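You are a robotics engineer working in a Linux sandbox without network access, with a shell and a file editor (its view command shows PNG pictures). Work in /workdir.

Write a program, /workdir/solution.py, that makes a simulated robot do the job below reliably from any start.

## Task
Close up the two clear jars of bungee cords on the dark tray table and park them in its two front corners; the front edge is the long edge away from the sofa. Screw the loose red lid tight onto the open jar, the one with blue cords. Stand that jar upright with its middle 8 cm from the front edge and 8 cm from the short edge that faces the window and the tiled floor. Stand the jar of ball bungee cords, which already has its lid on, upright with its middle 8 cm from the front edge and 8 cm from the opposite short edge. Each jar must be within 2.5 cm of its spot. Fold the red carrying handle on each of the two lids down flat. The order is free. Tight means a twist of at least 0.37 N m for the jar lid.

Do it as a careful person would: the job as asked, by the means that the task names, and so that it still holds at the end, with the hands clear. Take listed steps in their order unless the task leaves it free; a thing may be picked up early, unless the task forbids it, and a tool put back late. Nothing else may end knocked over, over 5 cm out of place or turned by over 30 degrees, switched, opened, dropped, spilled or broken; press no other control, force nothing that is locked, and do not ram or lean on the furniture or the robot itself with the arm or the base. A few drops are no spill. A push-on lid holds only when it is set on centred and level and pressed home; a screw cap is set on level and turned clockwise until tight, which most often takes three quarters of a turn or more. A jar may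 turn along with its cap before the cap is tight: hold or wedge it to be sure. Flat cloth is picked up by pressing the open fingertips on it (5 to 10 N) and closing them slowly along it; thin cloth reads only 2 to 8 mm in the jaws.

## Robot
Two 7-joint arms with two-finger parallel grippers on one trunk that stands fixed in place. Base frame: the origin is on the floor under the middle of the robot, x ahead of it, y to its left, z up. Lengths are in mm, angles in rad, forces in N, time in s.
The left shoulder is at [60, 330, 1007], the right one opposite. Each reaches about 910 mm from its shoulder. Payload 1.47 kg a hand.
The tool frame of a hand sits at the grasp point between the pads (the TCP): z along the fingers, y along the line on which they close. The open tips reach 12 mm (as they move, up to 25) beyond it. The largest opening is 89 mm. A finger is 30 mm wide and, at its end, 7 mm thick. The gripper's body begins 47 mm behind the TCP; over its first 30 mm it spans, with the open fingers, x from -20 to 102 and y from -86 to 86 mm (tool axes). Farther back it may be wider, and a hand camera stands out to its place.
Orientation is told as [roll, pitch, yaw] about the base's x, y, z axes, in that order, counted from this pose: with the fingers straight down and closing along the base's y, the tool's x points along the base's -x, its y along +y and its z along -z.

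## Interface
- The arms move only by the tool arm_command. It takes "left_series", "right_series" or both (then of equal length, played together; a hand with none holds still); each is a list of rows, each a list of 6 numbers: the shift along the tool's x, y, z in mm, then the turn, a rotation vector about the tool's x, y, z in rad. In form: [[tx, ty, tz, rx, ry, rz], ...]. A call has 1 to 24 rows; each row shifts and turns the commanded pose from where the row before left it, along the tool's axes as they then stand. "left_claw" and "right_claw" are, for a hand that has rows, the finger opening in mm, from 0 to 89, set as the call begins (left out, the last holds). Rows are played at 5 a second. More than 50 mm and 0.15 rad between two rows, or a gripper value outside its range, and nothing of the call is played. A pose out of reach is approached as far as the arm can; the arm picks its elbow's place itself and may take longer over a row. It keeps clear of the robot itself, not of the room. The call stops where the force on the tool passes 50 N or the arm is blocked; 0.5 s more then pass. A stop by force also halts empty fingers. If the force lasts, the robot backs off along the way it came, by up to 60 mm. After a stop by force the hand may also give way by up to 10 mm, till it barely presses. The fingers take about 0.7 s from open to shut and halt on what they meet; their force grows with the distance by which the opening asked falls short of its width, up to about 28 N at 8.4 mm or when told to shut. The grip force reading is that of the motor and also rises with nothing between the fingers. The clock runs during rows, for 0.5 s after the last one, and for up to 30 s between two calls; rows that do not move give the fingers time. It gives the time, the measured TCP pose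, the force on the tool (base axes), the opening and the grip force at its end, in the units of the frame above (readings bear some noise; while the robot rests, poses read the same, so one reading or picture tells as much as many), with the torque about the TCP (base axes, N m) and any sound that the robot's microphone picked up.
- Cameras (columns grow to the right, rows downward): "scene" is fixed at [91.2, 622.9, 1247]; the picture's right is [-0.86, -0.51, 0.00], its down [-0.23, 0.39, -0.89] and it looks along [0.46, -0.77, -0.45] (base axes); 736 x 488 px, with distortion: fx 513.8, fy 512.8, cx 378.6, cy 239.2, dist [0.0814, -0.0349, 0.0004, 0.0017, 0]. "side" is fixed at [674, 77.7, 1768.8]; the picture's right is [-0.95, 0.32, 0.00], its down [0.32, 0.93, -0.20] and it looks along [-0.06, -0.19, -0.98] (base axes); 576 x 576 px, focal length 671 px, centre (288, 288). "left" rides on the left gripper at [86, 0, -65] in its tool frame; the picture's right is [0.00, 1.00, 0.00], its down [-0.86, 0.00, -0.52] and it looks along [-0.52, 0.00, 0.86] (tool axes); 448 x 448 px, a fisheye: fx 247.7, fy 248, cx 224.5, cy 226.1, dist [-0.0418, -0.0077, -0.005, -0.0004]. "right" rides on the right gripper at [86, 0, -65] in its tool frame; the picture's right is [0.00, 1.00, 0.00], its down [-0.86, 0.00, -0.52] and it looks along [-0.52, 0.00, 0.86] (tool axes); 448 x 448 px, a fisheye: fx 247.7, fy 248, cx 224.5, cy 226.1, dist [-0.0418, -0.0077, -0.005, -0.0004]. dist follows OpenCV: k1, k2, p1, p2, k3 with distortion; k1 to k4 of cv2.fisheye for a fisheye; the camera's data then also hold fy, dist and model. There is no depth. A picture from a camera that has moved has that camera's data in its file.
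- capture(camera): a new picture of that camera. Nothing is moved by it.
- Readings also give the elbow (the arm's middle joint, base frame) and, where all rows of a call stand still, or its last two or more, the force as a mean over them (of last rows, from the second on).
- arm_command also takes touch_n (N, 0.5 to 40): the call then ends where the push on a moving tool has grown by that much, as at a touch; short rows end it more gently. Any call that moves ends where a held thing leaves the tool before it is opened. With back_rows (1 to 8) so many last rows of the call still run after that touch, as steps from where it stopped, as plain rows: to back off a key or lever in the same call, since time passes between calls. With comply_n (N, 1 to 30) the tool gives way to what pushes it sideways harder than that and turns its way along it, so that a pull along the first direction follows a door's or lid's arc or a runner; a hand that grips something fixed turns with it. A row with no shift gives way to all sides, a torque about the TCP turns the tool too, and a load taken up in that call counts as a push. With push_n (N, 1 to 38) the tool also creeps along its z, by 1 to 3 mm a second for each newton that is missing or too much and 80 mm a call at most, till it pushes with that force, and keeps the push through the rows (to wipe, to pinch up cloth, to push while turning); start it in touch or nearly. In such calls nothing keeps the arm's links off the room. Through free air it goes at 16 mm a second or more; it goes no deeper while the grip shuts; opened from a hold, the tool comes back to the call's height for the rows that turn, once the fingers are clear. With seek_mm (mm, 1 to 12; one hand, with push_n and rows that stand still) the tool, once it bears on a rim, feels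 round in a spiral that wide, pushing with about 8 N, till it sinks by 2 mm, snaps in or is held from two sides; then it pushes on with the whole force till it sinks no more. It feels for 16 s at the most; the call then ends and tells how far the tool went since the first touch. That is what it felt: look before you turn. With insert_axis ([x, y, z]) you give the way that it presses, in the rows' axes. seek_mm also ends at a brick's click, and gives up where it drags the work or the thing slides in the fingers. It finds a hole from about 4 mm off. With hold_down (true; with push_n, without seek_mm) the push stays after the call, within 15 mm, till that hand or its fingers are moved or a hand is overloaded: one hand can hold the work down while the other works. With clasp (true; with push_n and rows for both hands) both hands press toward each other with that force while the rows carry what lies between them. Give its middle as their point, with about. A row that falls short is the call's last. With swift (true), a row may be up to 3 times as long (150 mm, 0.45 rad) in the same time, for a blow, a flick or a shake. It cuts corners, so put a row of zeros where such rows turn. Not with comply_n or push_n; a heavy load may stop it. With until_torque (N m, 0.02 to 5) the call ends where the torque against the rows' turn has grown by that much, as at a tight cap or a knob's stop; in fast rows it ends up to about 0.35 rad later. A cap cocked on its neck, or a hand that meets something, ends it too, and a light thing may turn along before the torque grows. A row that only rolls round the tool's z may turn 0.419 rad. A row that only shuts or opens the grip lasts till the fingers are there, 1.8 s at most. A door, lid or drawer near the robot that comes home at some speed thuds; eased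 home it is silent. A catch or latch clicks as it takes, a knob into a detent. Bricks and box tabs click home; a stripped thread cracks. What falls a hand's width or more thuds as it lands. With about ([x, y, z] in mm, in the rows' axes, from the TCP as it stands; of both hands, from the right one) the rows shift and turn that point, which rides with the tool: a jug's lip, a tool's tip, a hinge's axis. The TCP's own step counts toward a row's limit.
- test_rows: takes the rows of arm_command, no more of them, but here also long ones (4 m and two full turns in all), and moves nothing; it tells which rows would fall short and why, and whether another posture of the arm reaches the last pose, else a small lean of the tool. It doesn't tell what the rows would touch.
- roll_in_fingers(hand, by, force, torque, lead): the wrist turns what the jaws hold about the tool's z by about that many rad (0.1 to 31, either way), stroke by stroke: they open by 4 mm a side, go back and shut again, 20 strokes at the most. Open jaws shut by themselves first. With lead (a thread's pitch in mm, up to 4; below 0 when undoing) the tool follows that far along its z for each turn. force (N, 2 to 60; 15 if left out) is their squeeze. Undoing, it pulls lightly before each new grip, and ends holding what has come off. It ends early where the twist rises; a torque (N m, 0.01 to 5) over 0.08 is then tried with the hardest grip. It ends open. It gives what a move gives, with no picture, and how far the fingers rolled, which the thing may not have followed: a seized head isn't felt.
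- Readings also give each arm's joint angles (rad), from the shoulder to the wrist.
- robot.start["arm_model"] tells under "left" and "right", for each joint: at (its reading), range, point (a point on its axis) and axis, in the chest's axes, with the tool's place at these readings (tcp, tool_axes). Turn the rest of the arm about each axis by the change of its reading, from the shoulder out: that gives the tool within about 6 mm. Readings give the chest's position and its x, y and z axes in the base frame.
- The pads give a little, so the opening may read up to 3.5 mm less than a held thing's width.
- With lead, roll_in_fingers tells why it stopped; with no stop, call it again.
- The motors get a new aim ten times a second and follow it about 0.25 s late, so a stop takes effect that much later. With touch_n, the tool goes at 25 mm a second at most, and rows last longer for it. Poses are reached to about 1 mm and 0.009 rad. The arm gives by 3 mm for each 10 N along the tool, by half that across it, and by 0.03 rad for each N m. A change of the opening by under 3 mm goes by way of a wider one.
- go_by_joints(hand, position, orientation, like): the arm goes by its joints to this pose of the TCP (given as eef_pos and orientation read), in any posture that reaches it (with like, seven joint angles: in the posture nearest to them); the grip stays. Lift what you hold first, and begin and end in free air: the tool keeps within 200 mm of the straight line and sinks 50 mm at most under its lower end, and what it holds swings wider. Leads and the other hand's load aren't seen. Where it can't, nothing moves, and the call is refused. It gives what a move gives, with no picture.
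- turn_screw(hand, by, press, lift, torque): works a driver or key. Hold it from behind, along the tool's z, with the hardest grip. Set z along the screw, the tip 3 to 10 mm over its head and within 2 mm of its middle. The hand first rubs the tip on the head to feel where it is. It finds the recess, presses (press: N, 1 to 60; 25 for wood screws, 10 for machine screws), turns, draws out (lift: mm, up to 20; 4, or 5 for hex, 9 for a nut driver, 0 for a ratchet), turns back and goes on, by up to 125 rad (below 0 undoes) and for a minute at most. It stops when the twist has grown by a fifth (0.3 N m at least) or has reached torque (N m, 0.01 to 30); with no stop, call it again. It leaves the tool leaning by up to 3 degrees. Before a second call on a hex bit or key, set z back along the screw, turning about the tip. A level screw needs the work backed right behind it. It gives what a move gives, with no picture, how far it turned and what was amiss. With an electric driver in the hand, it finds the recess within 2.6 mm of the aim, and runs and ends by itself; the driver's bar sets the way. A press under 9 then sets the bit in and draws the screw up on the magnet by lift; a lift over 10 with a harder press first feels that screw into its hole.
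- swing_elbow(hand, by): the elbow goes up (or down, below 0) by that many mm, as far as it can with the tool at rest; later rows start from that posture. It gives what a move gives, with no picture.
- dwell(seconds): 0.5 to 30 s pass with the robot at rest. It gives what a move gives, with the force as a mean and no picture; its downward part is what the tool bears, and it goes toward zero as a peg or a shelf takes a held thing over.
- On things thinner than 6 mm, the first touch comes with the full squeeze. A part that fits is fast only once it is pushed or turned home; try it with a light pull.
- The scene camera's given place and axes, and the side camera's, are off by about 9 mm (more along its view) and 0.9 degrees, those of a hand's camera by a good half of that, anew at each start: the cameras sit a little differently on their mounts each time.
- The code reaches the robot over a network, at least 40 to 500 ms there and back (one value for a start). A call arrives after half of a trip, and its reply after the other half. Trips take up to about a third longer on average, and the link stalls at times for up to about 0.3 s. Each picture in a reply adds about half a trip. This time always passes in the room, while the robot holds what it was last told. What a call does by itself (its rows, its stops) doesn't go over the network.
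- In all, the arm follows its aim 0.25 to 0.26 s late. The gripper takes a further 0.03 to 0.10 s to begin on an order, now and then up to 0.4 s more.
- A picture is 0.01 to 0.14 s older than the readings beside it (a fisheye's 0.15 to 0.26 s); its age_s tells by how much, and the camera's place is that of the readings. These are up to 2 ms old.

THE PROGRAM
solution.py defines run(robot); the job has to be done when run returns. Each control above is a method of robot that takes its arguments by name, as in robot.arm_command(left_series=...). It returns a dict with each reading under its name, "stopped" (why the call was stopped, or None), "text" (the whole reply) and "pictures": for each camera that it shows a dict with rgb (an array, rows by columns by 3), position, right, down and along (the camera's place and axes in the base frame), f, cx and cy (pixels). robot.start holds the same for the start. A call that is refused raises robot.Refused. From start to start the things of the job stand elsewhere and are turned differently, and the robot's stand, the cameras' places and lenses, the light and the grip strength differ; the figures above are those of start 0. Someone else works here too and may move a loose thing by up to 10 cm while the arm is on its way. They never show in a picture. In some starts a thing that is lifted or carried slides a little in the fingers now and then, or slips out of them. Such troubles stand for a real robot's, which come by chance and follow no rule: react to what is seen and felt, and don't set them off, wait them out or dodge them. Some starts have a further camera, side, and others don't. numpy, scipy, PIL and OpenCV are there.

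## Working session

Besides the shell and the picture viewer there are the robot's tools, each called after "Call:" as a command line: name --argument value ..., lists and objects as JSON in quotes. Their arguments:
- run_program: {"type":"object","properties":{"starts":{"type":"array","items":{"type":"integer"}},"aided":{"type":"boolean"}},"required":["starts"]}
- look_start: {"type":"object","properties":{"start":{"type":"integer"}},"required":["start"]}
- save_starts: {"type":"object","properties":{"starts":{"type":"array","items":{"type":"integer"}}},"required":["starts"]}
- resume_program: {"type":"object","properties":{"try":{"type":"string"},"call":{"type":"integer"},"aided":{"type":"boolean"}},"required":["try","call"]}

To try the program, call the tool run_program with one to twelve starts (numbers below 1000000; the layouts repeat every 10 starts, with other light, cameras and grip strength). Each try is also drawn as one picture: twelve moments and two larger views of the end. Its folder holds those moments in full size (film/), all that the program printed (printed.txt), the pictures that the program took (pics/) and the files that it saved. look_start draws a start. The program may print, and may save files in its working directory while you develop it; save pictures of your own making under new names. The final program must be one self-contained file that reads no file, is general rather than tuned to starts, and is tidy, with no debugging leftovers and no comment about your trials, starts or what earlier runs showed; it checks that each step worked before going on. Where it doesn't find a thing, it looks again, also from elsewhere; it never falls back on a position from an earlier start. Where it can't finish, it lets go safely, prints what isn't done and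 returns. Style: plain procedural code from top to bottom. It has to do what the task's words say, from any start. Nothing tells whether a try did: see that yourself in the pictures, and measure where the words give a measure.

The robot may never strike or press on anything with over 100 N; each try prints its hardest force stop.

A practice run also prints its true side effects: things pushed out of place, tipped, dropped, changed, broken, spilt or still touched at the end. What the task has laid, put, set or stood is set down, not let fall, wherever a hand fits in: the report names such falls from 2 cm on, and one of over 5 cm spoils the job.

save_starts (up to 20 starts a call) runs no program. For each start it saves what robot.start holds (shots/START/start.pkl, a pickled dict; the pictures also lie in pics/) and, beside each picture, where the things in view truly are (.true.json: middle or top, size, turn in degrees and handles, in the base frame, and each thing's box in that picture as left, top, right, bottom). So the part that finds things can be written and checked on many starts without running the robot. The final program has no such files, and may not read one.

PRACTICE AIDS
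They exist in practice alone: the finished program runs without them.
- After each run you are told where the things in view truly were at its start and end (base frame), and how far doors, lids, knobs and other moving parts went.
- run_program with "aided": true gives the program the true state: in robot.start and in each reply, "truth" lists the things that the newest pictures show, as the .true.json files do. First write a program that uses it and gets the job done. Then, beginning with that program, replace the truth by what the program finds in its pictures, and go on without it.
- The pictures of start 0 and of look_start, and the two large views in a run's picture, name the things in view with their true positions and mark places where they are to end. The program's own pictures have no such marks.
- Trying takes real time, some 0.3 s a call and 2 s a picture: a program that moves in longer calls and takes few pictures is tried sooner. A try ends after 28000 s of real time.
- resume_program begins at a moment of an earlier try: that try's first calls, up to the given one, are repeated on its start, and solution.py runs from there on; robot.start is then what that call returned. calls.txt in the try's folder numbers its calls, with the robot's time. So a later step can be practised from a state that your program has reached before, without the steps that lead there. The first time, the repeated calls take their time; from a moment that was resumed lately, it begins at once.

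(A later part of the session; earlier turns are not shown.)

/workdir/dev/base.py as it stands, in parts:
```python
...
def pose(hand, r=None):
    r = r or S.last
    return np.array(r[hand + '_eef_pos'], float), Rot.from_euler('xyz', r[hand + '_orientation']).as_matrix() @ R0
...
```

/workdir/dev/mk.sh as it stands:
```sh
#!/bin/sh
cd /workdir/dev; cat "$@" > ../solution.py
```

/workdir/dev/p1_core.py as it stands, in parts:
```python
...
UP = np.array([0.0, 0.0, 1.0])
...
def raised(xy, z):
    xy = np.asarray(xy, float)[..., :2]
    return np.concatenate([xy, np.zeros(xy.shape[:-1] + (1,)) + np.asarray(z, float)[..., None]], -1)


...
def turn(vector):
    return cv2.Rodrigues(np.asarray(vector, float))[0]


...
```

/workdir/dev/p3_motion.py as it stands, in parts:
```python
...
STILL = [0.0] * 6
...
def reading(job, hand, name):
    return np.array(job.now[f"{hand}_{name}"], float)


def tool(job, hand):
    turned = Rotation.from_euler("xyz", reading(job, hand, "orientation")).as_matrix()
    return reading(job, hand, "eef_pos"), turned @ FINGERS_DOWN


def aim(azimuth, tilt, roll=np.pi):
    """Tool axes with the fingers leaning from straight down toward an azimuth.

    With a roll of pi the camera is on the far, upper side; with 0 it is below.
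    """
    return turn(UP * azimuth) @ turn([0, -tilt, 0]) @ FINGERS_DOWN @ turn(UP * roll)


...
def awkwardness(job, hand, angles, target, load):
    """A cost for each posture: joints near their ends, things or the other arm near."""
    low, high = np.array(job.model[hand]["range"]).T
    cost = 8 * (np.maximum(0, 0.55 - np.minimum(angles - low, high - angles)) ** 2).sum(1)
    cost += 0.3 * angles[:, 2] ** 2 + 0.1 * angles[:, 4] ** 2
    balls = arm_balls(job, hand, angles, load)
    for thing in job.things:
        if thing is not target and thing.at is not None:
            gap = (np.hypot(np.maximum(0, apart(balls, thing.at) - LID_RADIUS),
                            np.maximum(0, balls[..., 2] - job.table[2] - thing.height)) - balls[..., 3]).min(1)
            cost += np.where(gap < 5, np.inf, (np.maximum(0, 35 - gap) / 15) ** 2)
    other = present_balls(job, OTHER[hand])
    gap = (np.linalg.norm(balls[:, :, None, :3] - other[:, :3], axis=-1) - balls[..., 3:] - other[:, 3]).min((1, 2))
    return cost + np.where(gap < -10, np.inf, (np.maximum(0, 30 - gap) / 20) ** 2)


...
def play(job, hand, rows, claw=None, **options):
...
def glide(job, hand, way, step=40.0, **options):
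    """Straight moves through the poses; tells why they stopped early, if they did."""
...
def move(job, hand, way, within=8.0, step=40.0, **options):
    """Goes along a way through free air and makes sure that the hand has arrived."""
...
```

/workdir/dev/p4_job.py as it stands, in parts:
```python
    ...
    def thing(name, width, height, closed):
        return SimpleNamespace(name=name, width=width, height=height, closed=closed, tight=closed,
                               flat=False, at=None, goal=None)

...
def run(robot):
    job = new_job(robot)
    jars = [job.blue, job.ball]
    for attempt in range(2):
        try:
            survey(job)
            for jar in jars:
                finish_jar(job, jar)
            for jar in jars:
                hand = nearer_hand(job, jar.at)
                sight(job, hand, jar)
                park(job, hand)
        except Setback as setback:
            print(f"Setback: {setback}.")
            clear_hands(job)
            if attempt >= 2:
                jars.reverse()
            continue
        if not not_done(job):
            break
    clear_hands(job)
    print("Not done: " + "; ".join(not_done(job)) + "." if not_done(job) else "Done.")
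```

```bash
cd /workdir/runs/011_start7; awk '/> grip_jar/{f=1} f' log.txt | cut -c1-210 | head -70
```

```text
  > grip_jar the jar of blue cords right
    #32 t70 arm l 3  [689.2, 47.4, 998.7] F [-0.5, 0.6, 0.5] Tz -0.02 w 89.2 q [ 0.1  0.4  0.4  1.7 -0.3  0.6  0.2] 
    #33 t73 go_ l 0  [450.3, 450.0, 1078.3] F [0.4, -0.3, -0.7] Tz 0.02 w 89.2 q [-0.3 -0.6 -0.   2.5 -0.   0.7  0. ] 
    #34 t76 arm r 5 {'right_claw': 89.0} [449.9, -450.0, 1073.2] F [0.1, 0.6, 0.0] Tz 0.0 w 88.5 q [-0.3 -0.6 -0.   2.5 -0.   0.7  0. ] 
    #35 t79 go_ r 0  [648.0, -47.8, 1058.3] F [-0.5, -0.2, -0.5] Tz 0.03 w 88.5 q [-0.8  0.8  1.5  2.2  0.3 -0.4  2. ] 
    #36 t82 arm r 9  [646.7, -48.3, 797.8] F [-0.8, -0.2, -1.2] Tz -0.02 w 88.5 q [-0.7  1.6  1.1  2.1 -0.2 -0.6  1.8] 
    #37 t86 arm l 13  [684.7, 50.3, 957.9] F [-0.9, -0.5, 0.8] Tz -0.01 w 89.2 q [ 0.1  0.4  0.3  1.7 -0.3  0.5  0.2] 
    #39 cap 10 left blue[724.  30. 767.] ball[ 754. -150.  767.] bh[687. 150. 681.]
    > measure the jar of blue cords
      > find_mouth
        = (array([723.2,  29.7, 658.2]), np.float32(0.9714422), np.float32(1.0))
      = [723.2  29.7 658.2]
    #40 t89 arm r 1  [664.5, -28.2, 798.0] F [0.5, -0.4, 0.6] Tz 0.01 w 88.5 q [-0.6  1.6  1.2  2.  -0.2 -0.6  1.8] 
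    #41 t90 arm r 2  [680.1, -16.8, 799.1] F [-0.3, -1.0, -0.1] Tz 0.01 w 88.5 q [-0.5  1.6  1.2  1.9 -0.2 -0.6  1.8] 
    #43 cap 11 left blue[724.  30. 767.] ball[ 754. -150.  767.] bh[687. 150. 681.]
    > measure the jar of blue cords
      > find_mouth
        = (array([723.2,  29.7, 658.2]), np.float32(0.9630568), np.float32(1.0))
      = [723.2  29.7 658.2]
    #44 t93 arm r 4  [703.7, 9.9, 797.4] F [0.5, 0.6, 0.3] Tz 0.0 w 88.5 q [-0.4  1.6  1.2  1.8 -0.2 -0.6  1.8] 
    #46 cap 12 left blue[724.  30. 767.] ball[ 754. -150.  767.] bh[687. 150. 681.]
    > measure the jar of blue cords
      > find_mouth
        = (array([723.2,  29.7, 658.2]), np.float32(0.95478606), np.float32(0.9836499))
      = [723.2  29.7 658.2]
    #47 t96 arm r 3  [723.0, 27.2, 798.9] F [-0.2, -0.1, 0.3] Tz 0.0 w 88.5 q [-0.4  1.6  1.2  1.7 -0.1 -0.5  1.8] 
    #48 t97 arm r 1  [721.1, 26.9, 798.1] F [-0.1, -0.2, 0.6] Tz -0.01 w 88.5 q [-0.3  1.6  1.2  1.7 -0.1 -0.5  1.8] 
    #50 cap 13 left blue[724.  30. 767.] ball[ 754. -150.  767.] bh[687. 150. 681.]
    > measure the jar of blue cords
      > find_mouth
        = (array([723.2,  29.7, 658.2]), np.float32(0.87855655), np.float32(0.9992828))
      = [723.2  29.7 658.2]
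    #51 t101 arm r 5 {'right_claw': 0.0} [721.1, 27.0, 797.8] F [-0.5, -0.8, -0.1] Tz 0.0 w 67.1 q [-0.3  1.6  1.2  1.7 -0.1 -0.5  1.8] 
  #52 t103 arm l 2  [685.2, 48.5, 996.1] F [0.2, -0.4, 1.0] Tz 0.01 w 89.2 q [ 0.1  0.4  0.4  1.7 -0.2  0.6  0.2] 
  #53 t106 go_ l 0  [450.0, 450.3, 1077.8] F [-0.2, -0.2, -0.8] Tz 0.0 w 89.2 q [-0.3 -0.6 -0.   2.5 -0.   0.7  0. ] 
  > carry_jar right
    #54 t108 arm r 3  [720.9, 27.3, 809.3] F [0.1, 0.1, -3.5] Tz 0.02 w 67.1 q [-0.4  1.6  1.2  1.7 -0.1 -0.5  1.8] 
    #55 t110 arm r 10  [586.2, -7.2, 809.8] F [0.0, 0.5, -3.0] Tz 0.03 w 67.1 q [-0.7  1.5  1.2  2.2 -0.3 -0.4  1.7] 
    #56 t113 arm r 15 {'touch_n': 2.0} [585.4, -6.7, 797.9] F [-0.2, 0.4, -1.0] Tz 0.04 w 67.1 q [-0.7  1.6  1.2  2.2 -0.3 -0.4  1.7] stopped in row 10 (right hand): the force on the tool changed by as much as 
  #57 t115 arm r 5 {'right_claw': 81.0} [585.4, -6.8, 797.9] F [-0.9, 0.1, 0.5] Tz 0.03 w 80.4 q [-0.7  1.6  1.2  2.2 -0.3 -0.4  1.7] 
  #58 t117 arm r 5 {'right_claw': 0.0} [585.4, -6.9, 798.0] F [0.2, -0.3, -0.1] Tz -0.02 w 67.2 q [-0.7  1.6  1.2  2.2 -0.3 -0.4  1.7] 
  > sight left the jar of blue cords
    #59 t121 arm l 13  [557.9, 19.0, 956.3] F [0.5, -0.3, -0.3] Tz -0.03 w 89.2 q [ 0.1  0.1  0.4  2.2 -0.1  0.3  0.1] 
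    #61 cap 14 left blue[588.  -2. 767.] ball[ 754. -150.  767.] bh[687. 150. 681.]
    > measure the jar of blue cords
      > find_mouth
        = (array([587.1,  -2.2, 658.2]), np.float32(0.7824676), np.float32(1.0))
      = [587.1  -2.2 658.2]
> seat_lid left
  > grip_lid left
    #62 t124 arm l 5 {'left_claw': 89.0} [558.3, 19.0, 956.2] F [0.6, 0.1, 0.6] Tz 0.04 w 89.2 q [ 0.1  0.1  0.4  2.2 -0.1  0.3  0.1] 
    > sight left the loose lid
      #63 t126 arm l 6  [645.1, 160.5, 963.3] F [-1.0, 0.4, 0.3] Tz 0.05 w 89.2 q [ 0.   0.2  0.3  2.1 -0.1  0.4  0.1] 
      #65 cap 15 left blue[588.  -2. 767.] ball[ 754. -150.  767.] bh[687. 150. 681.]
      > measure the loose lid
        = [686.9 149.5 658.2]
    #66 t131 arm l 11  [683.1, 150.2, 742.1] F [1.5, -0.1, -0.7] Tz 0.03 w 89.2 q [ 0.1  0.9  0.2  1.4 -0.2  0.9  0.1] 
    #67 t132 arm l 1  [687.2, 149.3, 744.4] F [1.3, 1.1, 0.2] Tz 0.0 w 89.2 q [ 0.1  0.9  0.2  1.3 -0.2  0.9  0.1] 
    #69 cap 16 left blue[588.  -2. 767.] ball[ 754. -150.  767.] bh[687. 150. 681.]
    > measure the loose lid
      = [685.2 149.8 658.2]
    #70 t135 arm l 1  [684.8, 149.0, 724.2] F [-0.2, -1.3, 0.0] Tz 0.0 w 89.2 q [ 0.1  0.9  0.2  1.4 -0.2  0.9  0.1] 
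    #71 t137 arm l 9 {'touch_n': 4.0} [687.2, 149.4, 679.4] F [-0.6, -0.6, -0.1] Tz -0.01 w 89.2 q [ 0.2  1.   0.2  1.3 -0.2  0.8  0.1] 
    #72 t138 arm l 1 {'touch_n': 4.0} [685.6, 149.2, 679.2] F [0.9, 0.2, 0.6] Tz 0.02 w 89.2 q [ 0.1  1.   0.2  1.3 -0.2  0.8  0.1] 
    #73 t140 arm l 5 {'left_claw': 0.0} [685.7, 149.4, 679.1] F [-0.3, 0.5, -0.2] Tz 0.01 w 73.7 q [ 0.1  1.   0.2  1.3 -0.2  0.8  0.1] 
  !! the left hand finds no clear way
> clear_hands
  > let_go left
    > put_lid_down left
      #74 t143 arm l 4  [652.7, 169.2, 691.6] F [0.2, 0.4, -0.6] Tz 0.02 w 73.7 q [ 0.1  0.9  0.2  1.6 -0.2  0.7  0.1] 
```

```bash
cd /workdir/dev; python3 - <<'E'
s=open('p3_motion.py').read()
s=s.replace("if thing is not target and thing.at is not None:","if thing is not target and thing is not job.held[hand] and thing.at is not None:")
open('p3_motion.py','w').write(s)
E
sed -i 's/for attempt in range(2):/for attempt in range(1):/' p4_job.py
./mk.sh p1_core.py p2_vision.py p3_motion.py p4_job.py h.py; head -42 ../runs/011_start7/log.txt | cut -c1-170 | grep -v cap
```

```text
> survey
  #1 t6 go_ l 0  [450.0, 449.9, 1073.6] F [0.8, -0.2, -0.4] Tz -0.01 w 89.2 q [-0.3 -0.6 -0.   2.5 -0.   0.7  0. ] 
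  #2 t9 go_ r 0  [449.8, -450.1, 1073.5] F [-0.8, 0.0, -0.1] Tz -0.01 w 88.5 q [-0.3 -0.6 -0.   2.5 -0.   0.7  0. ] 
  #3 t12 go_ l 0  [493.4, 134.2, 1010.6] F [-1.1, 0.4, 0.8] Tz 0.01 w 89.2 q [-0.1 -0.3  0.3  2.7 -0.8 -0.4  0.7] 
  #6 t16 go_ l 0  [530.2, -120.2, 1011.5] F [-0.7, 0.4, 0.2] Tz -0.04 w 89.2 q [ 1.2  0.5 -0.2  1.4 -0.7  1.2  1.7] 
  #9 t22 go_ l 0  [628.4, 228.7, 1011.4] F [-0.6, -0.1, -0.2] Tz 0.01 w 89.2 q [-0.3  0.3  0.1  1.8  0.9  1.2 -1.9] 
  #12 t27 go_ l 0  [636.5, 83.9, 1043.2] F [0.2, 0.0, -0.1] Tz 0.01 w 89.2 q [ 0.4  0.4  0.   1.3 -0.   1.3  0. ] 
  #15 t32 go_ l 0  [450.7, 449.9, 1073.7] F [-0.3, -0.7, -0.3] Tz -0.03 w 89.2 q [-0.3 -0.6 -0.   2.5 -0.   0.7  0. ] 
  #16 t34 go_ r 0  [489.6, -120.8, 1010.9] F [-0.3, -0.4, 0.1] Tz 0.0 w 88.5 q [-0.2 -0.3  0.4  2.7 -0.9 -0.4  0.8] 
  #19 t38 go_ r 0  [534.5, 131.3, 1011.5] F [-0.1, -0.5, 0.0] Tz 0.01 w 88.5 q [ 1.2  0.6 -0.2  1.3 -0.7  1.2  1.7] 
  #22 t45 go_ r 0  [621.9, -219.0, 1011.0] F [0.9, -0.1, -0.5] Tz 0.01 w 88.5 q [-0.2  0.3  0.1  1.8  0.9  1.2 -1.9] 
  #25 t50 go_ r 0  [635.3, -77.4, 1041.8] F [-0.8, -0.8, 0.3] Tz -0.01 w 88.5 q [0.4 0.4 0.  1.3 0.  1.3 0. ] 
  #28 t53 go_ r 0  [449.8, -450.4, 1073.3] F [-0.2, 0.2, 0.0] Tz -0.04 w 88.5 q [-0.3 -0.6 -0.   2.5 -0.   0.7  0. ] 
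  > sight left the jar of blue cords
    #29 t67 arm l 13  [691.0, 44.9, 953.3] F [0.0, 0.0, -0.6] Tz -0.02 w 89.2 q [ 0.1  0.5  0.4  1.7 -0.3  0.5  0.2] 
    > measure the jar of blue cords
      > find_mouth
        = (array([723.2,  29.2, 658.2]), np.float32(0.904572), np.float32(0.9909909))
      = [723.2  29.2 658.2]
  table [657.2  -5.  658.2   0. ] [array([723.2,  29.2, 658.2]), array([ 754.3, -151.9,  658.2]), array([686.9, 149.1, 658.2])] blue[724.  30. 767.] ball[ 754. -150.  767
> hold_for_work the jar of blue cords left
  > grip_jar the jar of blue cords right
    #32 t70 arm l 3  [689.2, 47.4, 998.7] F [-0.5, 0.6, 0.5] Tz -0.02 w 89.2 q [ 0.1  0.4  0.4  1.7 -0.3  0.6  0.2] 
    #33 t73 go_ l 0  [450.3, 450.0, 1078.3] F [0.4, -0.3, -0.7] Tz 0.02 w 89.2 q [-0.3 -0.6 -0.   2.5 -0.   0.7  0. ] 
    #34 t76 arm r 5 {'right_claw': 89.0} [449.9, -450.0, 1073.2] F [0.1, 0.6, 0.0] Tz 0.0 w 88.5 q [-0.3 -0.6 -0.   2.5 -0.   0.7  0. ] 
    #35 t79 go_ r 0  [648.0, -47.8, 1058.3] F [-0.5, -0.2, -0.5] Tz 0.03 w 88.5 q [-0.8  0.8  1.5  2.2  0.3 -0.4  2. ] 
    #36 t82 arm r 9  [646.7, -48.3, 797.8] F [-0.8, -0.2, -1.2] Tz -0.02 w 88.5 q [-0.7  1.6  1.1  2.1 -0.2 -0.6  1.8] 
    #37 t86 arm l 13  [684.7, 50.3, 957.9] F [-0.9, -0.5, 0.8] Tz -0.01 w 89.2 q [ 0.1  0.4  0.3  1.7 -0.3  0.5  0.2] 
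    > measure the jar of blue cords
      > find_mouth
        = (array([723.2,  29.7, 658.2]), np.float32(0.9714422), np.float32(1.0))
      = [723.2  29.7 658.2]
```

Call:
run_program --starts '[7,6,2,0]' --aided true

```text
start 7: the program ran to its end; ended at 444 s after 225 calls; force stops 0; side effects: none; picture: runs/012_start7/film.png
truly, at the start (base frame, mm): blue-cord bungee jar middle [724.0, 30.0, 767.0], turned -90.0 degrees; tray table top [657.0, 0.0, 660.0], turned -90.0 degrees; blue-cord bungee jar handle middle [686.0, 150.0, 702.0], turned to 90.0 degrees (shut 0.0, open 100.0); ball bungee jar middle [754.0, -150.0, 767.0], turned -90.0 degrees; ball bungee jar handle middle [754.0, -151.0, 899.0], turned to 90.0 degrees (shut 0.0, open 100.0)
truly, at the end (base frame, mm): blue-cord bungee jar middle [536.0, 211.0, 767.0], turned -58.0 degrees; tray table top [657.0, 0.0, 660.0], turned -90.0 degrees; blue-cord bungee jar handle middle [538.0, 191.0, 884.0], turned to 18.6 degrees (shut 0.0, open 100.0); ball bungee jar middle [535.0, -220.0, 767.0], turned -117.0 degrees; ball bungee jar handle middle [555.0, -226.0, 878.0], turned to -0.0 degrees (shut 0.0, open 100.0); jar lid middle [535.0, -220.0, 868.0], turned -117.0 degrees; jar lid middle [536.0, 211.0, 868.0], turned -83.0 degrees; strapped ball bungee bundle middle [535.0, -220.0, 754.0], turned -86.0 degrees; strapped blue-cord bungee bundle middle [536.0, 211.0, 754.0], turned 32.0 degrees
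truly, parts that move: blue-cord bungee jar handle turns from 0 (shut) to 100 (open) degrees: 90 at the start, 18.6 to 100 on the way, 18.6 at the end; ball bungee jar handle turns from 0 (shut) to 100 (open) degrees: 90 at the start, -0 to 90 on the way, -0 at the end
Done.
calls 225 pics 33 t 444 cpu 28

start 6: the program ran to its end; ended at 227 s after 109 calls; force stops 0; side effects: none; picture: runs/012_start6/film.png
truly, at the start (base frame, mm): blue-cord bungee jar middle [841.0, 80.0, 767.0], turned -90.0 degrees; tray table top [707.0, 50.0, 660.0], turned -90.0 degrees; blue-cord bungee jar handle middle [803.0, 200.0, 702.0], turned to 90.0 degrees (shut 0.0, open 100.0); ball bungee jar middle [871.0, -100.0, 767.0], turned -90.0 degrees; ball bungee jar handle middle [871.0, -101.0, 899.0], turned to 90.0 degrees (shut 0.0, open 100.0)
truly, at the end (base frame, mm): blue-cord bungee jar middle [638.0, 82.0, 767.0], turned -60.0 degrees; tray table top [707.0, 50.0, 660.0], turned -90.0 degrees; blue-cord bungee jar handle middle [598.0, 253.0, 702.0], turned to 90.0 degrees (shut 0.0, open 100.0); ball bungee jar middle [871.0, -100.0, 767.0], turned -90.0 degrees; ball bungee jar handle middle [871.0, -101.0, 899.0], turned to 90.0 degrees (shut 0.0, open 100.0)
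truly, parts that move: blue-cord bungee jar handle turns from 0 (shut) to 100 (open) degrees: 90 at the start, 90 to 90 on the way, 90 at the end; ball bungee jar handle turns from 0 (shut) to 100 (open) degrees: 90 at the start, 90 to 90 on the way, 90 at the end
Setback: the lid does not sink onto the neck.
While clearing the left hand: there is no free spot for the lid.
Not done: the loose lid is not screwed tight; the handle of the jar of blue cords is not folded; the jar of blue cords is not in its corner; the handle of the jar of ball cords is not folded; the jar of ball cords is not in its corner.
calls 109 pics 18 t 227 cpu 22

start 2: the program ran to its end; ended at 219 s after 88 calls; force stops 0; side effects: none; picture: runs/012_start2/film.png
truly, at the start (base frame, mm): blue-cord bungee jar middle [657.0, 176.0, 767.0], turned -90.0 degrees; tray table top [657.0, 50.0, 660.0], turned -90.0 degrees; blue-cord bungee jar handle middle [619.0, 296.0, 702.0], turned to 90.0 degrees (shut 0.0, open 100.0); ball bungee jar middle [687.0, -4.0, 767.0], turned -90.0 degrees; ball bungee jar handle middle [687.0, -5.0, 899.0], turned to 90.0 degrees (shut 0.0, open 100.0); jar lid middle [687.0, -4.0, 868.0], turned -90.0 degrees
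truly, at the end (base frame, mm): blue-cord bungee jar middle [588.0, 120.0, 767.0], turned -89.0 degrees; tray table top [657.0, 50.0, 660.0], turned -90.0 degrees; blue-cord bungee jar handle middle [557.0, 264.0, 702.0], turned to 90.0 degrees (shut 0.0, open 100.0); ball bungee jar middle [687.0, -4.0, 767.0], turned -90.0 degrees; ball bungee jar handle middle [687.0, -5.0, 899.0], turned to 90.0 degrees (shut 0.0, open 100.0)
truly, parts that move: blue-cord bungee jar handle turns from 0 (shut) to 100 (open) degrees: 90 at the start, 90 to 90 on the way, 90 at the end; ball bungee jar handle turns from 0 (shut) to 100 (open) degrees: 90 at the start, 90 to 90 on the way, 90 at the end
Setback: the lid does not sink onto the neck.
While clearing the left hand: there is no free spot for the lid.
Not done: the loose lid is not screwed tight; the handle of the jar of blue cords is not folded; the jar of blue cords is not in its corner; the handle of the jar of ball cords is not folded; the jar of ball cords is not in its corner.
calls 88 pics 16 t 219 cpu 21

start 0: the program ran to its end; ended at 441 s after 238 calls; force stops 0; side effects: none; picture: runs/012_start0/film.png
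truly, at the start (base frame, mm): blue-cord bungee jar middle [768.0, -20.0, 767.0], turned -90.0 degrees; tray table top [657.0, -50.0, 660.0], turned -90.0 degrees; blue-cord bungee jar handle middle [730.0, 100.0, 702.0], turned to 90.0 degrees (shut 0.0, open 100.0); ball bungee jar middle [798.0, -200.0, 767.0], turned -90.0 degrees; ball bungee jar handle middle [798.0, -201.0, 899.0], turned to 90.0 degrees (shut 0.0, open 100.0); jar lid middle [798.0, -200.0, 868.0], turned -90.0 degrees
truly, at the end (base frame, mm): blue-cord bungee jar middle [535.0, 162.0, 767.0], turned -57.0 degrees; tray table top [657.0, -50.0, 660.0], turned -90.0 degrees; blue-cord bungee jar handle middle [536.0, 141.0, 878.0], turned to -0.0 degrees (shut 0.0, open 100.0); ball bungee jar middle [536.0, -267.0, 767.0], turned -91.0 degrees; ball bungee jar handle middle [557.0, -264.0, 878.0], turned to -0.0 degrees (shut 0.0, open 100.0); jar lid middle [536.0, -267.0, 868.0], turned -91.0 degrees; jar lid middle [535.0, 162.0, 868.0], turned -84.0 degrees; strapped ball bungee bundle middle [536.0, -267.0, 754.0], turned -61.0 degrees; strapped blue-cord bungee bundle middle [535.0, 162.0, 754.0], turned 33.0 degrees
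truly, parts that move: blue-cord bungee jar handle turns from 0 (shut) to 100 (open) degrees: 90 at the start, -0 to 100 on the way, -0 at the end; ball bungee jar handle turns from 0 (shut) to 100 (open) degrees: 90 at the start, -0 to 90 on the way, -0 at the end
Done.
calls 238 pics 35 t 440 cpu 29
```

```bash
cd /workdir/runs; f(){ sed 's/ q \[[^]]*\]//; s/^ *//' | grep -v '^> \(measure\|find_mouth\)\|^= (array' | cut -c1-${1:-230}; }; for s in 6 2; do echo == $s; awk '/> seat_lid/{f=1} f' 012_start$s/log.txt | f | tail -22; done; echo == 7; awk '/> seat_lid/{f=1} /> park_jar/{f=0} f' 012_start7/log.txt | f 200 | tail -n +18
```

```text
== 6
> let_go left
> put_lid_down left
!! there is no free spot for the lid
!! there is no free spot for the lid
#97 t197 arm l 4  [641.9, 79.0, 995.1] F [0.0, -0.1, 0.7] Tz -0.01 w 75.3 
#98 t199 go_ l 0  [449.7, 449.6, 1080.0] F [0.2, 0.0, 0.2] Tz -0.01 w 75.3 
> let_go right
#99 t202 arm r 5 {'right_claw': 89.0} [636.7, 79.7, 801.1] F [-0.8, -0.4, 0.8] Tz 0.0 w 88.9 
#100 t204 arm r 7  [612.2, -15.0, 805.7] F [0.6, -0.5, -0.4] Tz -0.02 w 88.9 
#101 t206 arm r 8  [611.3, -17.1, 1063.4] F [-0.8, 0.4, 0.2] Tz 0.01 w 88.9 
#102 t209 go_ r 0  [449.8, -450.1, 1079.7] F [0.4, -0.4, -0.3] Tz -0.02 w 88.9 
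> clear_hands
> let_go left
> put_lid_down left
#103 t215 arm l 24  [604.7, 255.7, 888.4] F [-0.1, 0.3, -0.3] Tz 0.01 w 74.0 
#104 t218 arm l 10  [605.2, 257.0, 695.7] F [0.6, 1.0, 2.7] Tz 0.01 w 74.0 
#105 t219 arm l 15 {'touch_n': 2.0} [604.7, 256.0, 695.5] F [0.6, 0.6, 0.4] Tz -0.02 w 74.0 stopped in row 2 (left hand): the force on the tool changed by as much as was asked; the commanded pose now lies on the row's line, as far
#106 t220 arm l 5 {'left_claw': 89.0} [605.0, 255.2, 695.9] F [-0.3, -0.5, 0.1] Tz 0.0 w 88.9 
#107 t222 arm l 5 {'left_claw': 89.0} [605.0, 255.2, 695.9] F [-0.7, -0.2, -0.2] Tz 0.01 w 88.9 
#108 t225 arm l 9  [602.6, 254.2, 998.5] F [0.1, 0.2, 1.3] Tz -0.01 w 88.9 
#109 t227 go_ l 0  [450.1, 449.8, 1079.8] F [0.4, -0.5, 0.4] Tz -0.01 w 88.9 
> let_go right
== 2
> let_go left
> put_lid_down left
!! there is no free spot for the lid
!! there is no free spot for the lid
#76 t184 arm l 4  [589.4, 108.2, 992.4] F [-0.3, 0.8, -0.2] Tz 0.04 w 76.0 
#77 t187 go_ l 0  [449.4, 450.6, 1077.5] F [-1.4, 0.1, -0.1] Tz 0.02 w 76.0 
> let_go right
#78 t189 arm r 5 {'right_claw': 89.0} [583.7, 116.7, 797.6] F [1.0, -0.1, -0.4] Tz -0.01 w 88.7 
#79 t191 arm r 7  [494.7, 79.0, 802.2] F [1.6, 0.2, 0.2] Tz 0.0 w 88.7 
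#80 t194 arm r 8  [496.0, 81.6, 1061.9] F [-0.1, 0.8, -0.6] Tz 0.02 w 88.7 
#81 t198 go_ r 0  [449.3, -450.1, 1078.8] F [-0.4, 0.3, -0.6] Tz 0.01 w 88.7 
> clear_hands
> let_go left
> put_lid_down left
#82 t204 arm l 24  [551.5, 256.9, 845.6] F [-0.7, 0.2, -0.5] Tz 0.04 w 76.0 
#83 t207 arm l 8  [552.7, 257.9, 693.0] F [3.1, 0.7, 6.7] Tz -0.01 w 76.0 
#84 t209 arm l 15 {'touch_n': 2.0} [554.0, 258.4, 689.3] F [0.0, -0.2, -0.3] Tz 0.03 w 76.0 stopped in row 5 (left hand): the force on the tool changed by as much as was asked; the commanded pose now lies on the row's line, as far
#85 t211 arm l 5 {'left_claw': 89.0} [554.1, 258.4, 689.6] F [0.5, -0.3, -0.2] Tz -0.02 w 89.0 
#86 t213 arm l 5 {'left_claw': 89.0} [554.1, 258.4, 689.6] F [0.0, 0.2, 0.1] Tz -0.01 w 89.0 
#87 t216 arm l 9  [553.3, 257.3, 995.3] F [-0.3, 0.1, 0.9] Tz -0.04 w 89.0 
#88 t219 go_ l 0  [450.5, 449.7, 1078.3] F [0.2, -0.3, 0.6] Tz -0.01 w 89.0 
> let_go right
== 7
#77 t150 arm l 3  [586.0, -7.0, 903.7] F [0.5, 0.3, -0.5] Tz -0.02 w 73.6 
#78 t151 arm l 1  [587.7, -4.7, 901.2] F [0.2, 0.1, 0.0] Tz 0.03 w 73.6 
#79 t152 arm l 1  [586.1, -5.2, 901.3] F [-0.5, 0.0, -0.1] Tz -0.01 w 73.6 
#80 t165 arm l 4 {'push_n': 8.0, 'seek_mm': 7.0} [584.9, -3.7, 881.1] F [0.0, -0.1, 1.6] Tz 0.02 w 73.6 stopped in row 4 (left hand): it sank and bears again, or is held from two sides; the commanded 
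#81 t166 arm l 5 {'left_claw': 89.0} [584.9, -3.7, 881.2] F [0.4, -0.1, 0.2] Tz -0.01 w 88.9 
> tighten_lid left
#82 t168 arm l 5 {'left_claw': 89.0} [584.9, -3.7, 881.1] F [0.6, -0.9, 0.1] Tz 0.02 w 88.9 
#83 t171 arm l 12  [586.4, -4.8, 878.2] F [0.0, -0.3, 0.0] Tz -0.01 w 88.9 
#84 t173 arm l 5 {'left_claw': 0.0} [586.9, -4.6, 878.7] F [0.2, 0.2, 2.9] Tz -0.01 w 76.3 
#85 t178 arm l 20 {'push_n': 6.0, 'until_torque': 0.25} [586.9, -4.9, 877.1] F [0.0, 0.6, 5.7] Tz 0.04 w 76.3 
#86 t180 arm l 5 {'left_claw': 89.0} [586.7, -4.8, 877.2] F [-0.9, 0.3, -0.6] Tz -0.03 w 88.8 
#87 t185 arm l 21  [586.3, -4.3, 874.4] F [-0.5, 0.0, -0.6] Tz -0.04 w 88.8 
#88 t186 arm l 1  [586.7, -5.8, 880.2] F [0.3, -0.1, 0.5] Tz 0.01 w 88.8 
#89 t188 arm l 5 {'left_claw': 0.0} [586.5, -5.5, 880.1] F [-0.4, -0.1, 0.7] Tz 0.06 w 76.1 
#90 t193 arm l 20 {'push_n': 6.0, 'until_torque': 0.25} [587.3, -4.9, 878.2] F [-2.6, 2.5, 6.7] Tz 0.03 w 76.1 
#91 t195 arm l 5 {'left_claw': 89.0} [587.1, -4.4, 878.2] F [-0.1, -0.4, -0.1] Tz 0.03 w 88.8 
#92 t200 arm l 21  [584.9, -6.2, 874.1] F [-0.1, -0.3, -0.8] Tz 0.0 w 88.8 
#93 t201 arm l 1  [587.2, -5.0, 879.0] F [-1.0, -0.7, -0.7] Tz -0.03 w 88.8 
#94 t203 arm l 5 {'left_claw': 0.0} [587.0, -4.9, 879.1] F [-1.0, 0.5, 0.2] Tz -0.01 w 75.9 
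#95 t205 arm l 20 {'push_n': 6.0, 'until_torque': 0.25} [587.1, -5.3, 878.6] F [-2.2, 1.2, 0.2] Tz -0.29 w 75.9 stopped in row 8 (left hand): the torque grew by the amount asked; the commanded pose is
#96 t207 arm l 4  [587.6, -5.3, 878.6] F [0.2, -0.4, 0.3] Tz 0.17 w 75.9 
#97 t208 arm l 4  [587.6, -5.2, 878.6] F [-1.2, -0.3, -0.2] Tz 0.37 w 75.9 
#98 t210 arm l 4  [587.8, -4.8, 878.4] F [-1.5, -1.6, 0.1] Tz 0.38 w 75.9 
#99 t211 arm l 4  [587.7, -4.9, 878.4] F [-1.6, -0.5, -0.4] Tz 0.46 w 75.9 
#100 t213 arm l 4  [587.6, -5.0, 878.4] F [-0.8, -0.4, 1.1] Tz 0.57 w 75.9 
#101 t214 arm l 4  [587.6, -5.0, 878.4] F [-1.5, -0.8, 0.8] Tz 0.64 w 75.9 
#102 t216 arm l 5 {'left_claw': 89.0} [587.6, -5.0, 878.4] F [0.0, -0.3, 0.0] Tz 0.01 w 88.9 
> fold_handle left the jar of blue cords
> see_handle left the jar of blue cords
#103 t218 arm l 5 {'left_claw': 89.0} [587.6, -5.0, 878.4] F [0.1, -0.1, 0.7] Tz -0.03 w 88.9 
#104 t221 arm l 9  [586.2, -5.0, 880.1] F [-0.5, 0.0, 0.2] Tz -0.01 w 88.9 
#106 cap 17 left blue[587.  -5. 768.] ball[ 754. -150.  767.] bh[587.  -5. 878.]
#107 t226 arm l 13  [587.0, -5.1, 879.7] F [-0.4, -0.4, 0.5] Tz 0.01 w 88.9 
#109 cap 18 left blue[587.  -5. 767.] ball[ 754. -150.  767.] bh[587.  -5. 878.]
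#110 t228 arm l 2  [585.3, -4.6, 945.9] F [-0.5, 0.6, -0.1] Tz 0.0 w 88.9 
{'name': 'blue-cord bungee jar handle', 'centre': [586.0, -5.0, 899.0], 'handles': [[587.0, -5.0, 909.0]], 'moves': 'turns', 'axis': [-0.99, 0.14, 0.0], 'pivot': [587.0, -5.0, 878.0], 'now': 90.0, 'sh
= (np.float64(1.4303136984044988), 1.57)
> push_handle left the jar of blue cords 1.4303136984044988
#111 t231 arm l 5 {'left_claw': 0.0} [585.7, -4.1, 945.8] F [-0.1, 0.4, 0.7] Tz 0.02 w 0.0 
#112 t232 arm l 4  [584.0, -32.9, 947.4] F [1.0, 0.8, 0.0] Tz 0.0 w 0.0 
#113 t234 arm l 5  [581.0, -33.6, 915.7] F [0.4, 0.2, 1.2] Tz -0.03 w 0.0 
#114 t237 arm l 24 {'touch_n': 2.0} [585.0, -13.4, 914.0] F [0.0, -1.1, -0.4] Tz 0.01 w 0.0 stopped in row 13 (left hand): the force on the tool changed by as much as was asked; the commanded pose now
#115 t239 arm l 6  [582.4, -30.3, 949.1] F [-0.7, -0.1, -0.1] Tz 0.02 w 0.0 
= False
> push_handle left the jar of blue cords 4.571906351994292
#116 t241 arm l 5 {'left_claw': 0.0} [582.4, -30.1, 948.7] F [0.8, -0.3, 0.0] Tz 0.0 w 0.0 
#117 t242 arm l 2  [589.7, 23.3, 947.9] F [-1.4, 0.6, 0.1] Tz -0.03 w 0.0 
#118 t244 arm l 5  [590.6, 22.5, 913.4] F [-0.5, 0.8, 0.5] Tz 0.0 w 0.0 
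#119 t249 arm l 24 {'touch_n': 2.0} [583.8, -24.5, 916.0] F [-0.1, -0.1, 0.2] Tz 0.01 w 0.0 
#120 t251 arm l 4  [581.5, -34.3, 923.4] F [0.6, 0.3, 0.9] Tz 0.0 w 0.0 
#121 t253 arm l 19 {'touch_n': 3.0} [583.0, -32.8, 914.8] F [-0.6, -0.4, 0.0] Tz 0.01 w 0.0 stopped in row 9 (left hand): the force on the tool changed by as much as was asked; the commanded pose now 
#122 t255 arm l 3  [581.3, -32.5, 946.7] F [0.3, 0.0, 0.1] Tz -0.01 w 0.0 
= True
> see_handle left the jar of blue cords
#123 t257 arm l 5 {'left_claw': 89.0} [581.5, -32.6, 946.8] F [0.2, 0.0, -0.2] Tz 0.03 w 88.7 
#124 t261 arm l 12  [589.2, -6.4, 923.1] F [0.5, -0.9, 0.6] Tz 0.03 w 88.7 
#125 t263 arm l 1  [585.7, -4.1, 919.8] F [-0.6, 1.6, 0.8] Tz 0.01 w 88.7 
#126 t264 arm l 3  [584.2, -2.5, 879.8] F [0.3, 0.7, 1.0] Tz -0.01 w 88.7 
#127 t265 arm l 1  [586.3, -5.3, 880.2] F [0.5, 0.1, 0.5] Tz -0.02 w 88.7 
#129 cap 19 left blue[588.  -4. 768.] ball[ 754. -150.  767.] bh[588.  -3. 878.]
#130 t270 arm l 13  [586.4, -6.4, 878.0] F [-1.2, -0.5, -0.2] Tz -0.01 w 88.7 
#132 cap 20 left blue[588.  -4. 768.] ball[ 754. -150.  767.] bh[588.  -3. 878.]
#133 t273 arm l 2  [586.7, -5.5, 946.3] F [0.4, 0.0, -0.3] Tz -0.01 w 88.7 
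{'name': 'blue-cord bungee jar handle', 'centre': [584.0, -23.0, 885.0], 'handles': [[584.0, -32.0, 888.0]], 'moves': 'turns', 'axis': [-0.99, 0.14, 0.0], 'pivot': [588.0, -3.0, 878.0], 'now': 18.7, '
= (np.float64(-1.7112789551852943), 0)
```

```bash
cd /workdir/runs; cat > /workdir/dev/lg.sh <<'E'
#!/bin/sh
# lg.sh dir from to [width]
awk "/$2/{f=1} /$3/{if(f)exit} f" /workdir/runs/$1/log.txt | sed 's/ q \[[^]]*\]//; s/^ *//; s/np\.float[0-9]*//g; s/; the commanded pose.*//' | grep -v '^> \(measure\|find_mouth\)\|^= (array' | cut -c1-${4:-200}
E
chmod +x /workdir/dev/lg.sh; cd /workdir/dev; for s in 6 2; do echo == $s; ./lg.sh 012_start$s '> carry_jar right' '> clear_hands' 260 | grep -v '^>' | tail -n 40 | cut -c1-220 | grep -v "claw': 89" | tail -n 26; done; grep -h seek ../runs/012_start[62]/log.txt | sed 's/.*stopped/stopped/'
```

```text
== 6
#71 cap 16 left blue[638.  83. 768.] ball[ 871. -100.  767.] bh[804. 200. 681.]
= [804.9 198.3 660. ]
#72 t136 arm l 1  [806.2, 199.5, 728.4] F [0.3, -0.1, 0.6] Tz -0.02 w 89.1 
#73 t136 arm l 1  [803.3, 199.1, 724.0] F [0.1, 0.3, -1.0] Tz 0.0 w 89.1 
#74 t137 arm l 1  [805.3, 198.4, 726.7] F [-0.8, 0.0, 0.4] Tz -0.03 w 89.1 
#75 t140 arm l 10 {'touch_n': 4.0} [804.6, 199.9, 680.5] F [-0.2, -0.7, -0.2] Tz -0.02 w 89.1 
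#76 t142 arm l 5 {'left_claw': 0.0} [804.3, 198.9, 682.2] F [0.4, -0.4, 2.0] Tz -0.04 w 74.8 
#77 t145 arm l 10  [673.9, 257.6, 691.1] F [0.4, -0.2, 0.3] Tz 0.01 w 74.8 
#78 t147 arm l 15 {'touch_n': 2.0} [673.4, 258.0, 682.1] F [-0.2, 1.0, 1.0] Tz 0.0 w 74.8 stopped in row 9 (left hand): the force on the tool changed by as much as was asked
#81 t154 arm l 9  [675.4, 259.6, 998.6] F [0.5, 0.1, -0.2] Tz 0.02 w 88.9 
#82 t156 go_ l 0  [450.2, 450.2, 1079.9] F [-0.3, -0.9, -0.1] Tz -0.01 w 88.9 
#83 t158 arm l 9  [632.7, 256.6, 961.4] F [0.0, -0.8, 0.6] Tz -0.04 w 88.9 
#85 cap 17 left blue[638.  83. 768.] ball[ 871. -100.  767.] bh[673. 258. 681.]
= [674.9 257.1 660. ]
#86 t163 arm l 11  [677.4, 260.4, 749.5] F [0.2, -0.6, 0.6] Tz -0.01 w 88.9 
#87 t164 arm l 1  [673.3, 256.1, 745.1] F [1.0, 0.8, -0.6] Tz -0.01 w 88.9 
#89 cap 18 left blue[638.  83. 768.] ball[ 871. -100.  767.] bh[673. 258. 681.]
= [674.1 256.5 660. ]
#90 t167 arm l 1  [672.9, 257.1, 725.5] F [-0.6, 0.7, -1.7] Tz 0.03 w 88.9 
#91 t169 arm l 9 {'touch_n': 4.0} [674.9, 257.0, 678.9] F [-0.7, -0.6, -0.5] Tz -0.01 w 88.9 
#92 t170 arm l 1 {'touch_n': 4.0} [673.8, 255.8, 681.4] F [0.2, 0.9, -0.6] Tz -0.03 w 88.9 
#93 t172 arm l 5 {'left_claw': 0.0} [673.8, 255.8, 681.4] F [0.5, -0.8, -0.7] Tz 0.02 w 75.3 
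#94 t176 arm l 17  [638.7, 83.3, 937.8] F [-0.2, -1.1, -0.9] Tz 0.01 w 75.3 
#95 t178 arm l 3  [638.6, 82.0, 903.3] F [0.9, -0.4, 0.5] Tz 0.0 w 75.3 
#96 t195 arm l 4 {'push_n': 8.0, 'seek_mm': 7.0} [641.7, 78.9, 895.8] F [-3.2, 1.8, 6.7] Tz 0.0 w 75.3 
!! the lid does not sink onto the neck
== 2
#53 t121 arm r 3  [653.2, 174.2, 809.0] F [-0.4, -0.9, -2.3] Tz 0.01 w 68.6 
#54 t124 arm r 7  [583.7, 116.8, 810.9] F [-0.9, 0.1, -2.4] Tz 0.04 w 68.6 
#55 t127 arm r 15 {'touch_n': 2.0} [583.8, 117.4, 797.5] F [0.1, -0.3, -3.7] Tz 0.02 w 68.6 stopped in row 11 (right hand): the force on the tool changed by as much as was asked
#56 t129 arm r 5 {'right_claw': 81.0} [583.5, 116.6, 797.6] F [0.7, 0.0, 0.6] Tz 0.02 w 81.8 
#57 t131 arm r 5 {'right_claw': 0.0} [583.2, 117.0, 797.9] F [-0.5, 0.4, -0.3] Tz -0.01 w 69.0 
#58 t134 arm l 10  [549.7, 130.7, 956.0] F [-0.3, 0.0, 0.2] Tz -0.03 w 89.1 
#60 cap 14 left blue[589. 120. 768.] ball[687.  -4. 767.] bh[620. 296. 681.]
= [588.3 118.4 658.1]
#62 t141 arm l 6  [578.3, 297.9, 960.4] F [-0.5, 0.2, -0.3] Tz -0.01 w 89.1 
#64 cap 15 left blue[589. 120. 768.] ball[687.  -4. 767.] bh[620. 296. 681.]
= [619.8 295.  658.1]
#65 t147 arm l 11  [618.2, 293.4, 745.6] F [-1.0, -0.8, -0.4] Tz 0.02 w 89.1 
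#66 t148 arm l 1  [621.0, 296.2, 744.2] F [0.3, -0.7, -0.6] Tz 0.0 w 89.1 
#68 cap 16 left blue[589. 120. 768.] ball[687.  -4. 767.] bh[620. 296. 681.]
= [618.5 294.4 658.1]
#69 t152 arm l 1  [618.5, 294.5, 723.7] F [-0.1, -0.4, 0.5] Tz 0.03 w 89.1 
#70 t155 arm l 9 {'touch_n': 4.0} [619.9, 293.9, 679.6] F [1.3, 0.9, -0.3] Tz -0.02 w 89.1 
#71 t157 arm l 5 {'left_claw': 0.0} [619.9, 293.7, 679.8] F [0.1, 0.1, -0.2] Tz -0.01 w 76.0 
#72 t162 arm l 17  [586.5, 119.9, 935.4] F [-0.2, 0.0, -0.5] Tz 0.0 w 76.0 
#73 t163 arm l 3  [589.3, 118.3, 899.4] F [-0.9, -0.5, -0.5] Tz 0.01 w 76.0 
#74 t164 arm l 1  [588.8, 118.6, 902.1] F [-0.3, 0.1, -0.7] Tz 0.02 w 76.0 
#75 t182 arm l 4 {'push_n': 8.0, 'seek_mm': 7.0} [591.7, 114.2, 894.9] F [-0.7, 7.6, 9.0] Tz -0.13 w 76.0 
!! the lid does not sink onto the neck
  #75 t182 arm l 4 {'push_n': 8.0, 'seek_mm': 7.0} [591.7, 114.2, 894.9] F [-0.7, 7.6, 9.0] Tz -0.13 w 76.0 q [ 0.2  0.4  0.2  1.7 -0.1  1.   0.1] 
  #96 t195 arm l 4 {'push_n': 8.0, 'seek_mm': 7.0} [641.7, 78.9, 895.8] F [-3.2, 1.8, 6.7] Tz 0.0 w 75.3 q [ 0.2  0.6  0.3  1.4 -0.2  1.1  0.1] 
```

```bash
cd /workdir/dev
cat > x1.py <<'E'


def run(robot):
    np.set_printoptions(precision=1, suppress=True, linewidth=200)
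    job = SimpleNamespace(robot=robot, now=robot.start)
    h = "left"
    p0, R0 = tool(job, h)
    az = np.arctan2(R0[1, 0], R0[0, 0]); R0 = aim(az, 0)
    centre = np.array([589., 120, 895 - 21])
    u, v = R0[:, 1], R0[:, 0]
    def st(): return "%s F%s" % ((tool(job, h)[0] + 21 * tool(job, h)[1][:, 2] - centre) @ np.c_[u, v, UP], reading(job, h, "wrist_force") @ np.c_[u, v, UP])
    for th, push, eu, ev in [(.12, 6, 0, 0), (.12, 6, 2, 0), (.12, 6, -2, 0), (.12, 6, 0, 2), (.12, 6, 0, -2), (.12, 6, 2, 3), (.12, 6, -2, -3), (.12, 6, 0, 4), (.12, 6, 0, -4), (.12, 6, 4, 0), (.12, 6, -4, 0),
                             (.18, 6, 0, 4), (.18, 6, 0, -4), (.18, 6, -3, 3), (.18, 6, 3, -3)]:
        R = R0 @ turn([th, 0, 0])
        assert (R[:, 1] @ UP) < 0
        mouth = centre + (eu + 5) * u + ev * v + 7 * UP
        move(job, h, [(mouth - 21 * R[:, 2], R)], within=1.5, step=15)
        a = st()
        play(job, h, [STILL] * 4, push_n=push); b = st()
        play(job, h, [[0, -1., 0, 0, 0, 0]] * 8, push_n=push); c = st()
        play(job, h, [[0, 0, 0, -th / 6, 0, 0]] * 6 + [STILL] * 8, push_n=push, about=[0, 0, 21]); d = st()
        print(th, eu, ev, "|", b, "|", c, "|", d, "OK" if tool(job, h)[0][2] < 886 else "FAIL", reading(job, h, "grip_width"), job.now["stopped"] or "")
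        glide(job, h, [(raised(tool(job, h)[0], 912), R0)], step=6)
E
./mk.sh p1_core.py p2_vision.py p3_motion.py x1.py; sed -n 72,76p ../runs/012_start2/calls.txt | cut -c1-150
```

```text
72 161.6 s arm_command
73 163.2 s arm_command
74 164.4 s arm_command
75 182.4 s arm_command
76 184.5 s arm_command
```

Call:
resume_program --try "012_start2" --call 74 --aided true

```text
start 2: the program ran to its end; ended at 334 s after 81 calls; force stops 0; side effects: jar is still touched; jar/cap is still touched; picture: runs/013_start2/film.png
truly, at the start (base frame, mm): blue-cord bungee jar middle [657.0, 176.0, 767.0], turned -90.0 degrees; tray table top [657.0, 50.0, 660.0], turned -90.0 degrees; blue-cord bungee jar handle middle [619.0, 296.0, 702.0], turned to 90.0 degrees (shut 0.0, open 100.0); ball bungee jar middle [687.0, -4.0, 767.0], turned -90.0 degrees; ball bungee jar handle middle [687.0, -5.0, 899.0], turned to 90.0 degrees (shut 0.0, open 100.0); jar lid middle [687.0, -4.0, 868.0], turned -90.0 degrees
truly, at the end (base frame, mm): blue-cord bungee jar middle [588.0, 119.0, 768.0], turned -89.0 degrees; tray table top [657.0, 50.0, 660.0], turned -90.0 degrees; blue-cord bungee jar handle middle [586.0, 122.0, 929.0], turned to 89.9 degrees (shut 0.0, open 100.0); ball bungee jar middle [687.0, -4.0, 767.0], turned -90.0 degrees; ball bungee jar handle middle [687.0, -5.0, 899.0], turned to 90.0 degrees (shut 0.0, open 100.0); jar lid middle [585.0, 123.0, 898.0], turned -108.0 degrees; strapped blue-cord bungee bundle middle [588.0, 119.0, 755.0], turned 1.0 degrees; strapped ball bungee bundle middle [687.0, -4.0, 754.0], turned -58.0 degrees; jar lid middle [687.0, -4.0, 868.0], turned -90.0 degrees
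truly, parts that move: blue-cord bungee jar handle turns from 0 (shut) to 100 (open) degrees: 90 at the start, 89.9 to 90 on the way, 89.9 at the end; ball bungee jar handle turns from 0 (shut) to 100 (open) degrees: 90 at the start, 90 to 90 on the way, 90 at the end
0.12 0 0 | [ 5.4  0.5 -0.8] F[ 0.3 -0.3  3.5] | [ 1.2  0.7 -0.8] F[ 4.5 -0.8  5.1] | [0.2 1.4 0.1] F[ 3.3 -1.   6.3] FAIL 76.2 
0.12 2 0 | [ 6.2  0.8 -0.8] F[ 0.2 -1.9  3.7] | [ 1.4  1.  -0.9] F[ 3.5 -1.4  4.4] | [0.9 1.5 0.2] F[ 3.8 -1.   6. ] FAIL 76.2 
0.12 -2 0 | [2.  0.9 0.9] F[ 0.7 -0.1  2.7] | [-1.7  1.1 -0.8] F[5.8 0.  4.9] | [-2.   1.   0.2] F[5.3 0.7 5.4] FAIL 76.2 
0.12 0 2 | [4.3 2.6 1. ] F[ 0.5 -1.5  5.9] | [0.3 2.9 0.4] F[ 5.2 -1.2  5. ] | [-1.3  3.1  0. ] F[ 2.8 -1.8  6.8] FAIL 76.2 
0.12 0 -2 | [ 5.  -0.8  3.3] F[ 0.8 -1.3  5.2] | [0.3 0.4 1.5] F[4.1 0.7 4.2] | [-0.3  0.7  0.4] F[3.4 2.4 4.3] FAIL 76.2 
0.12 2 3 | [ 5.9  3.  -0.9] F[ 0.7 -1.1  3.5] | [ 1.5  2.7 -0.7] F[ 3.7 -2.3  4.7] | [0.7 3.5 0.3] F[ 2.7 -2.6  6.1] FAIL 76.2 
0.12 -2 -3 | [ 2.4 -1.5  3.5] F[-0.4 -1.   4.1] | [-0.7 -0.8  3.8] F[ 4.9 -1.   5.5] | [-5.5 -1.4  0.4] F[1.4 0.2 4.7] FAIL 76.2 
0.12 0 4 | [5.2 5.  0.7] F[ 1.1 -2.2  5.8] | [1.2 4.9 0.6] F[ 4.7 -2.3  5.3] | [-0.4  5.5  0. ] F[ 3.6 -2.6  6.2] FAIL 76.2 
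0.12 0 -4 | [ 5.4 -2.3  3.8] F[-0.  -1.6  4.9] | [ 1.1 -1.6  4. ] F[ 3.7 -0.6  4.9] | [-2.  -1.9  1. ] F[1.4 0.6 6.5] FAIL 76.2 
0.12 4 0 | [8.1 1.6 0.2] F[ 0.6 -1.2  5. ] | [ 3.2  2.1 -0.9] F[3.4 0.8 4.8] | [1.4 2.  0.1] F[2.2 1.1 6.2] FAIL 76.2 
0.12 -4 0 | [1.3 1.6 4.4] F[ 0.9 -0.7  5.2] | [-2.2  1.2 -0.4] F[6.4 0.4 5. ] | [-2.9  2.   0.3] F[ 6.9 -1.1  6. ] FAIL 76.2 
0.18 0 4 | [4.7 3.9 1. ] F[ 0.7 -2.2  5.7] | [1. 4. 1.] F[ 4.4 -1.7  5.6] | [-1.1  4.3  0. ] F[ 3.4 -2.   6.4] FAIL 76.2 
0.18 0 -4 | [ 5.8 -4.   5.3] F[ 0.3 -1.3  4.8] | [ 2.3 -3.2  5.7] F[ 4.6 -0.2  5.9] | [-2.3 -3.7  1.6] F[ 0.9 -1.6  5.7] FAIL 76.2 
0.18 -3 3 | [1.2 3.  0.7] F[ 1.1 -1.7  4.8] | [-2.2  2.9  0.4] F[ 6.3 -1.7  4.7] | [-3.9  3.4 -0.2] F[ 5.5 -1.9  6.5] FAIL 76.2 
0.18 3 -3 | [ 7.9 -2.9  4.1] F[ 0.6 -0.4  4.6] | [ 3.9 -2.9  4.6] F[3.9 1.  3.6] | [-0.9 -3.   1.2] F[ 1.6 -0.7  5.7] FAIL 76.2
```

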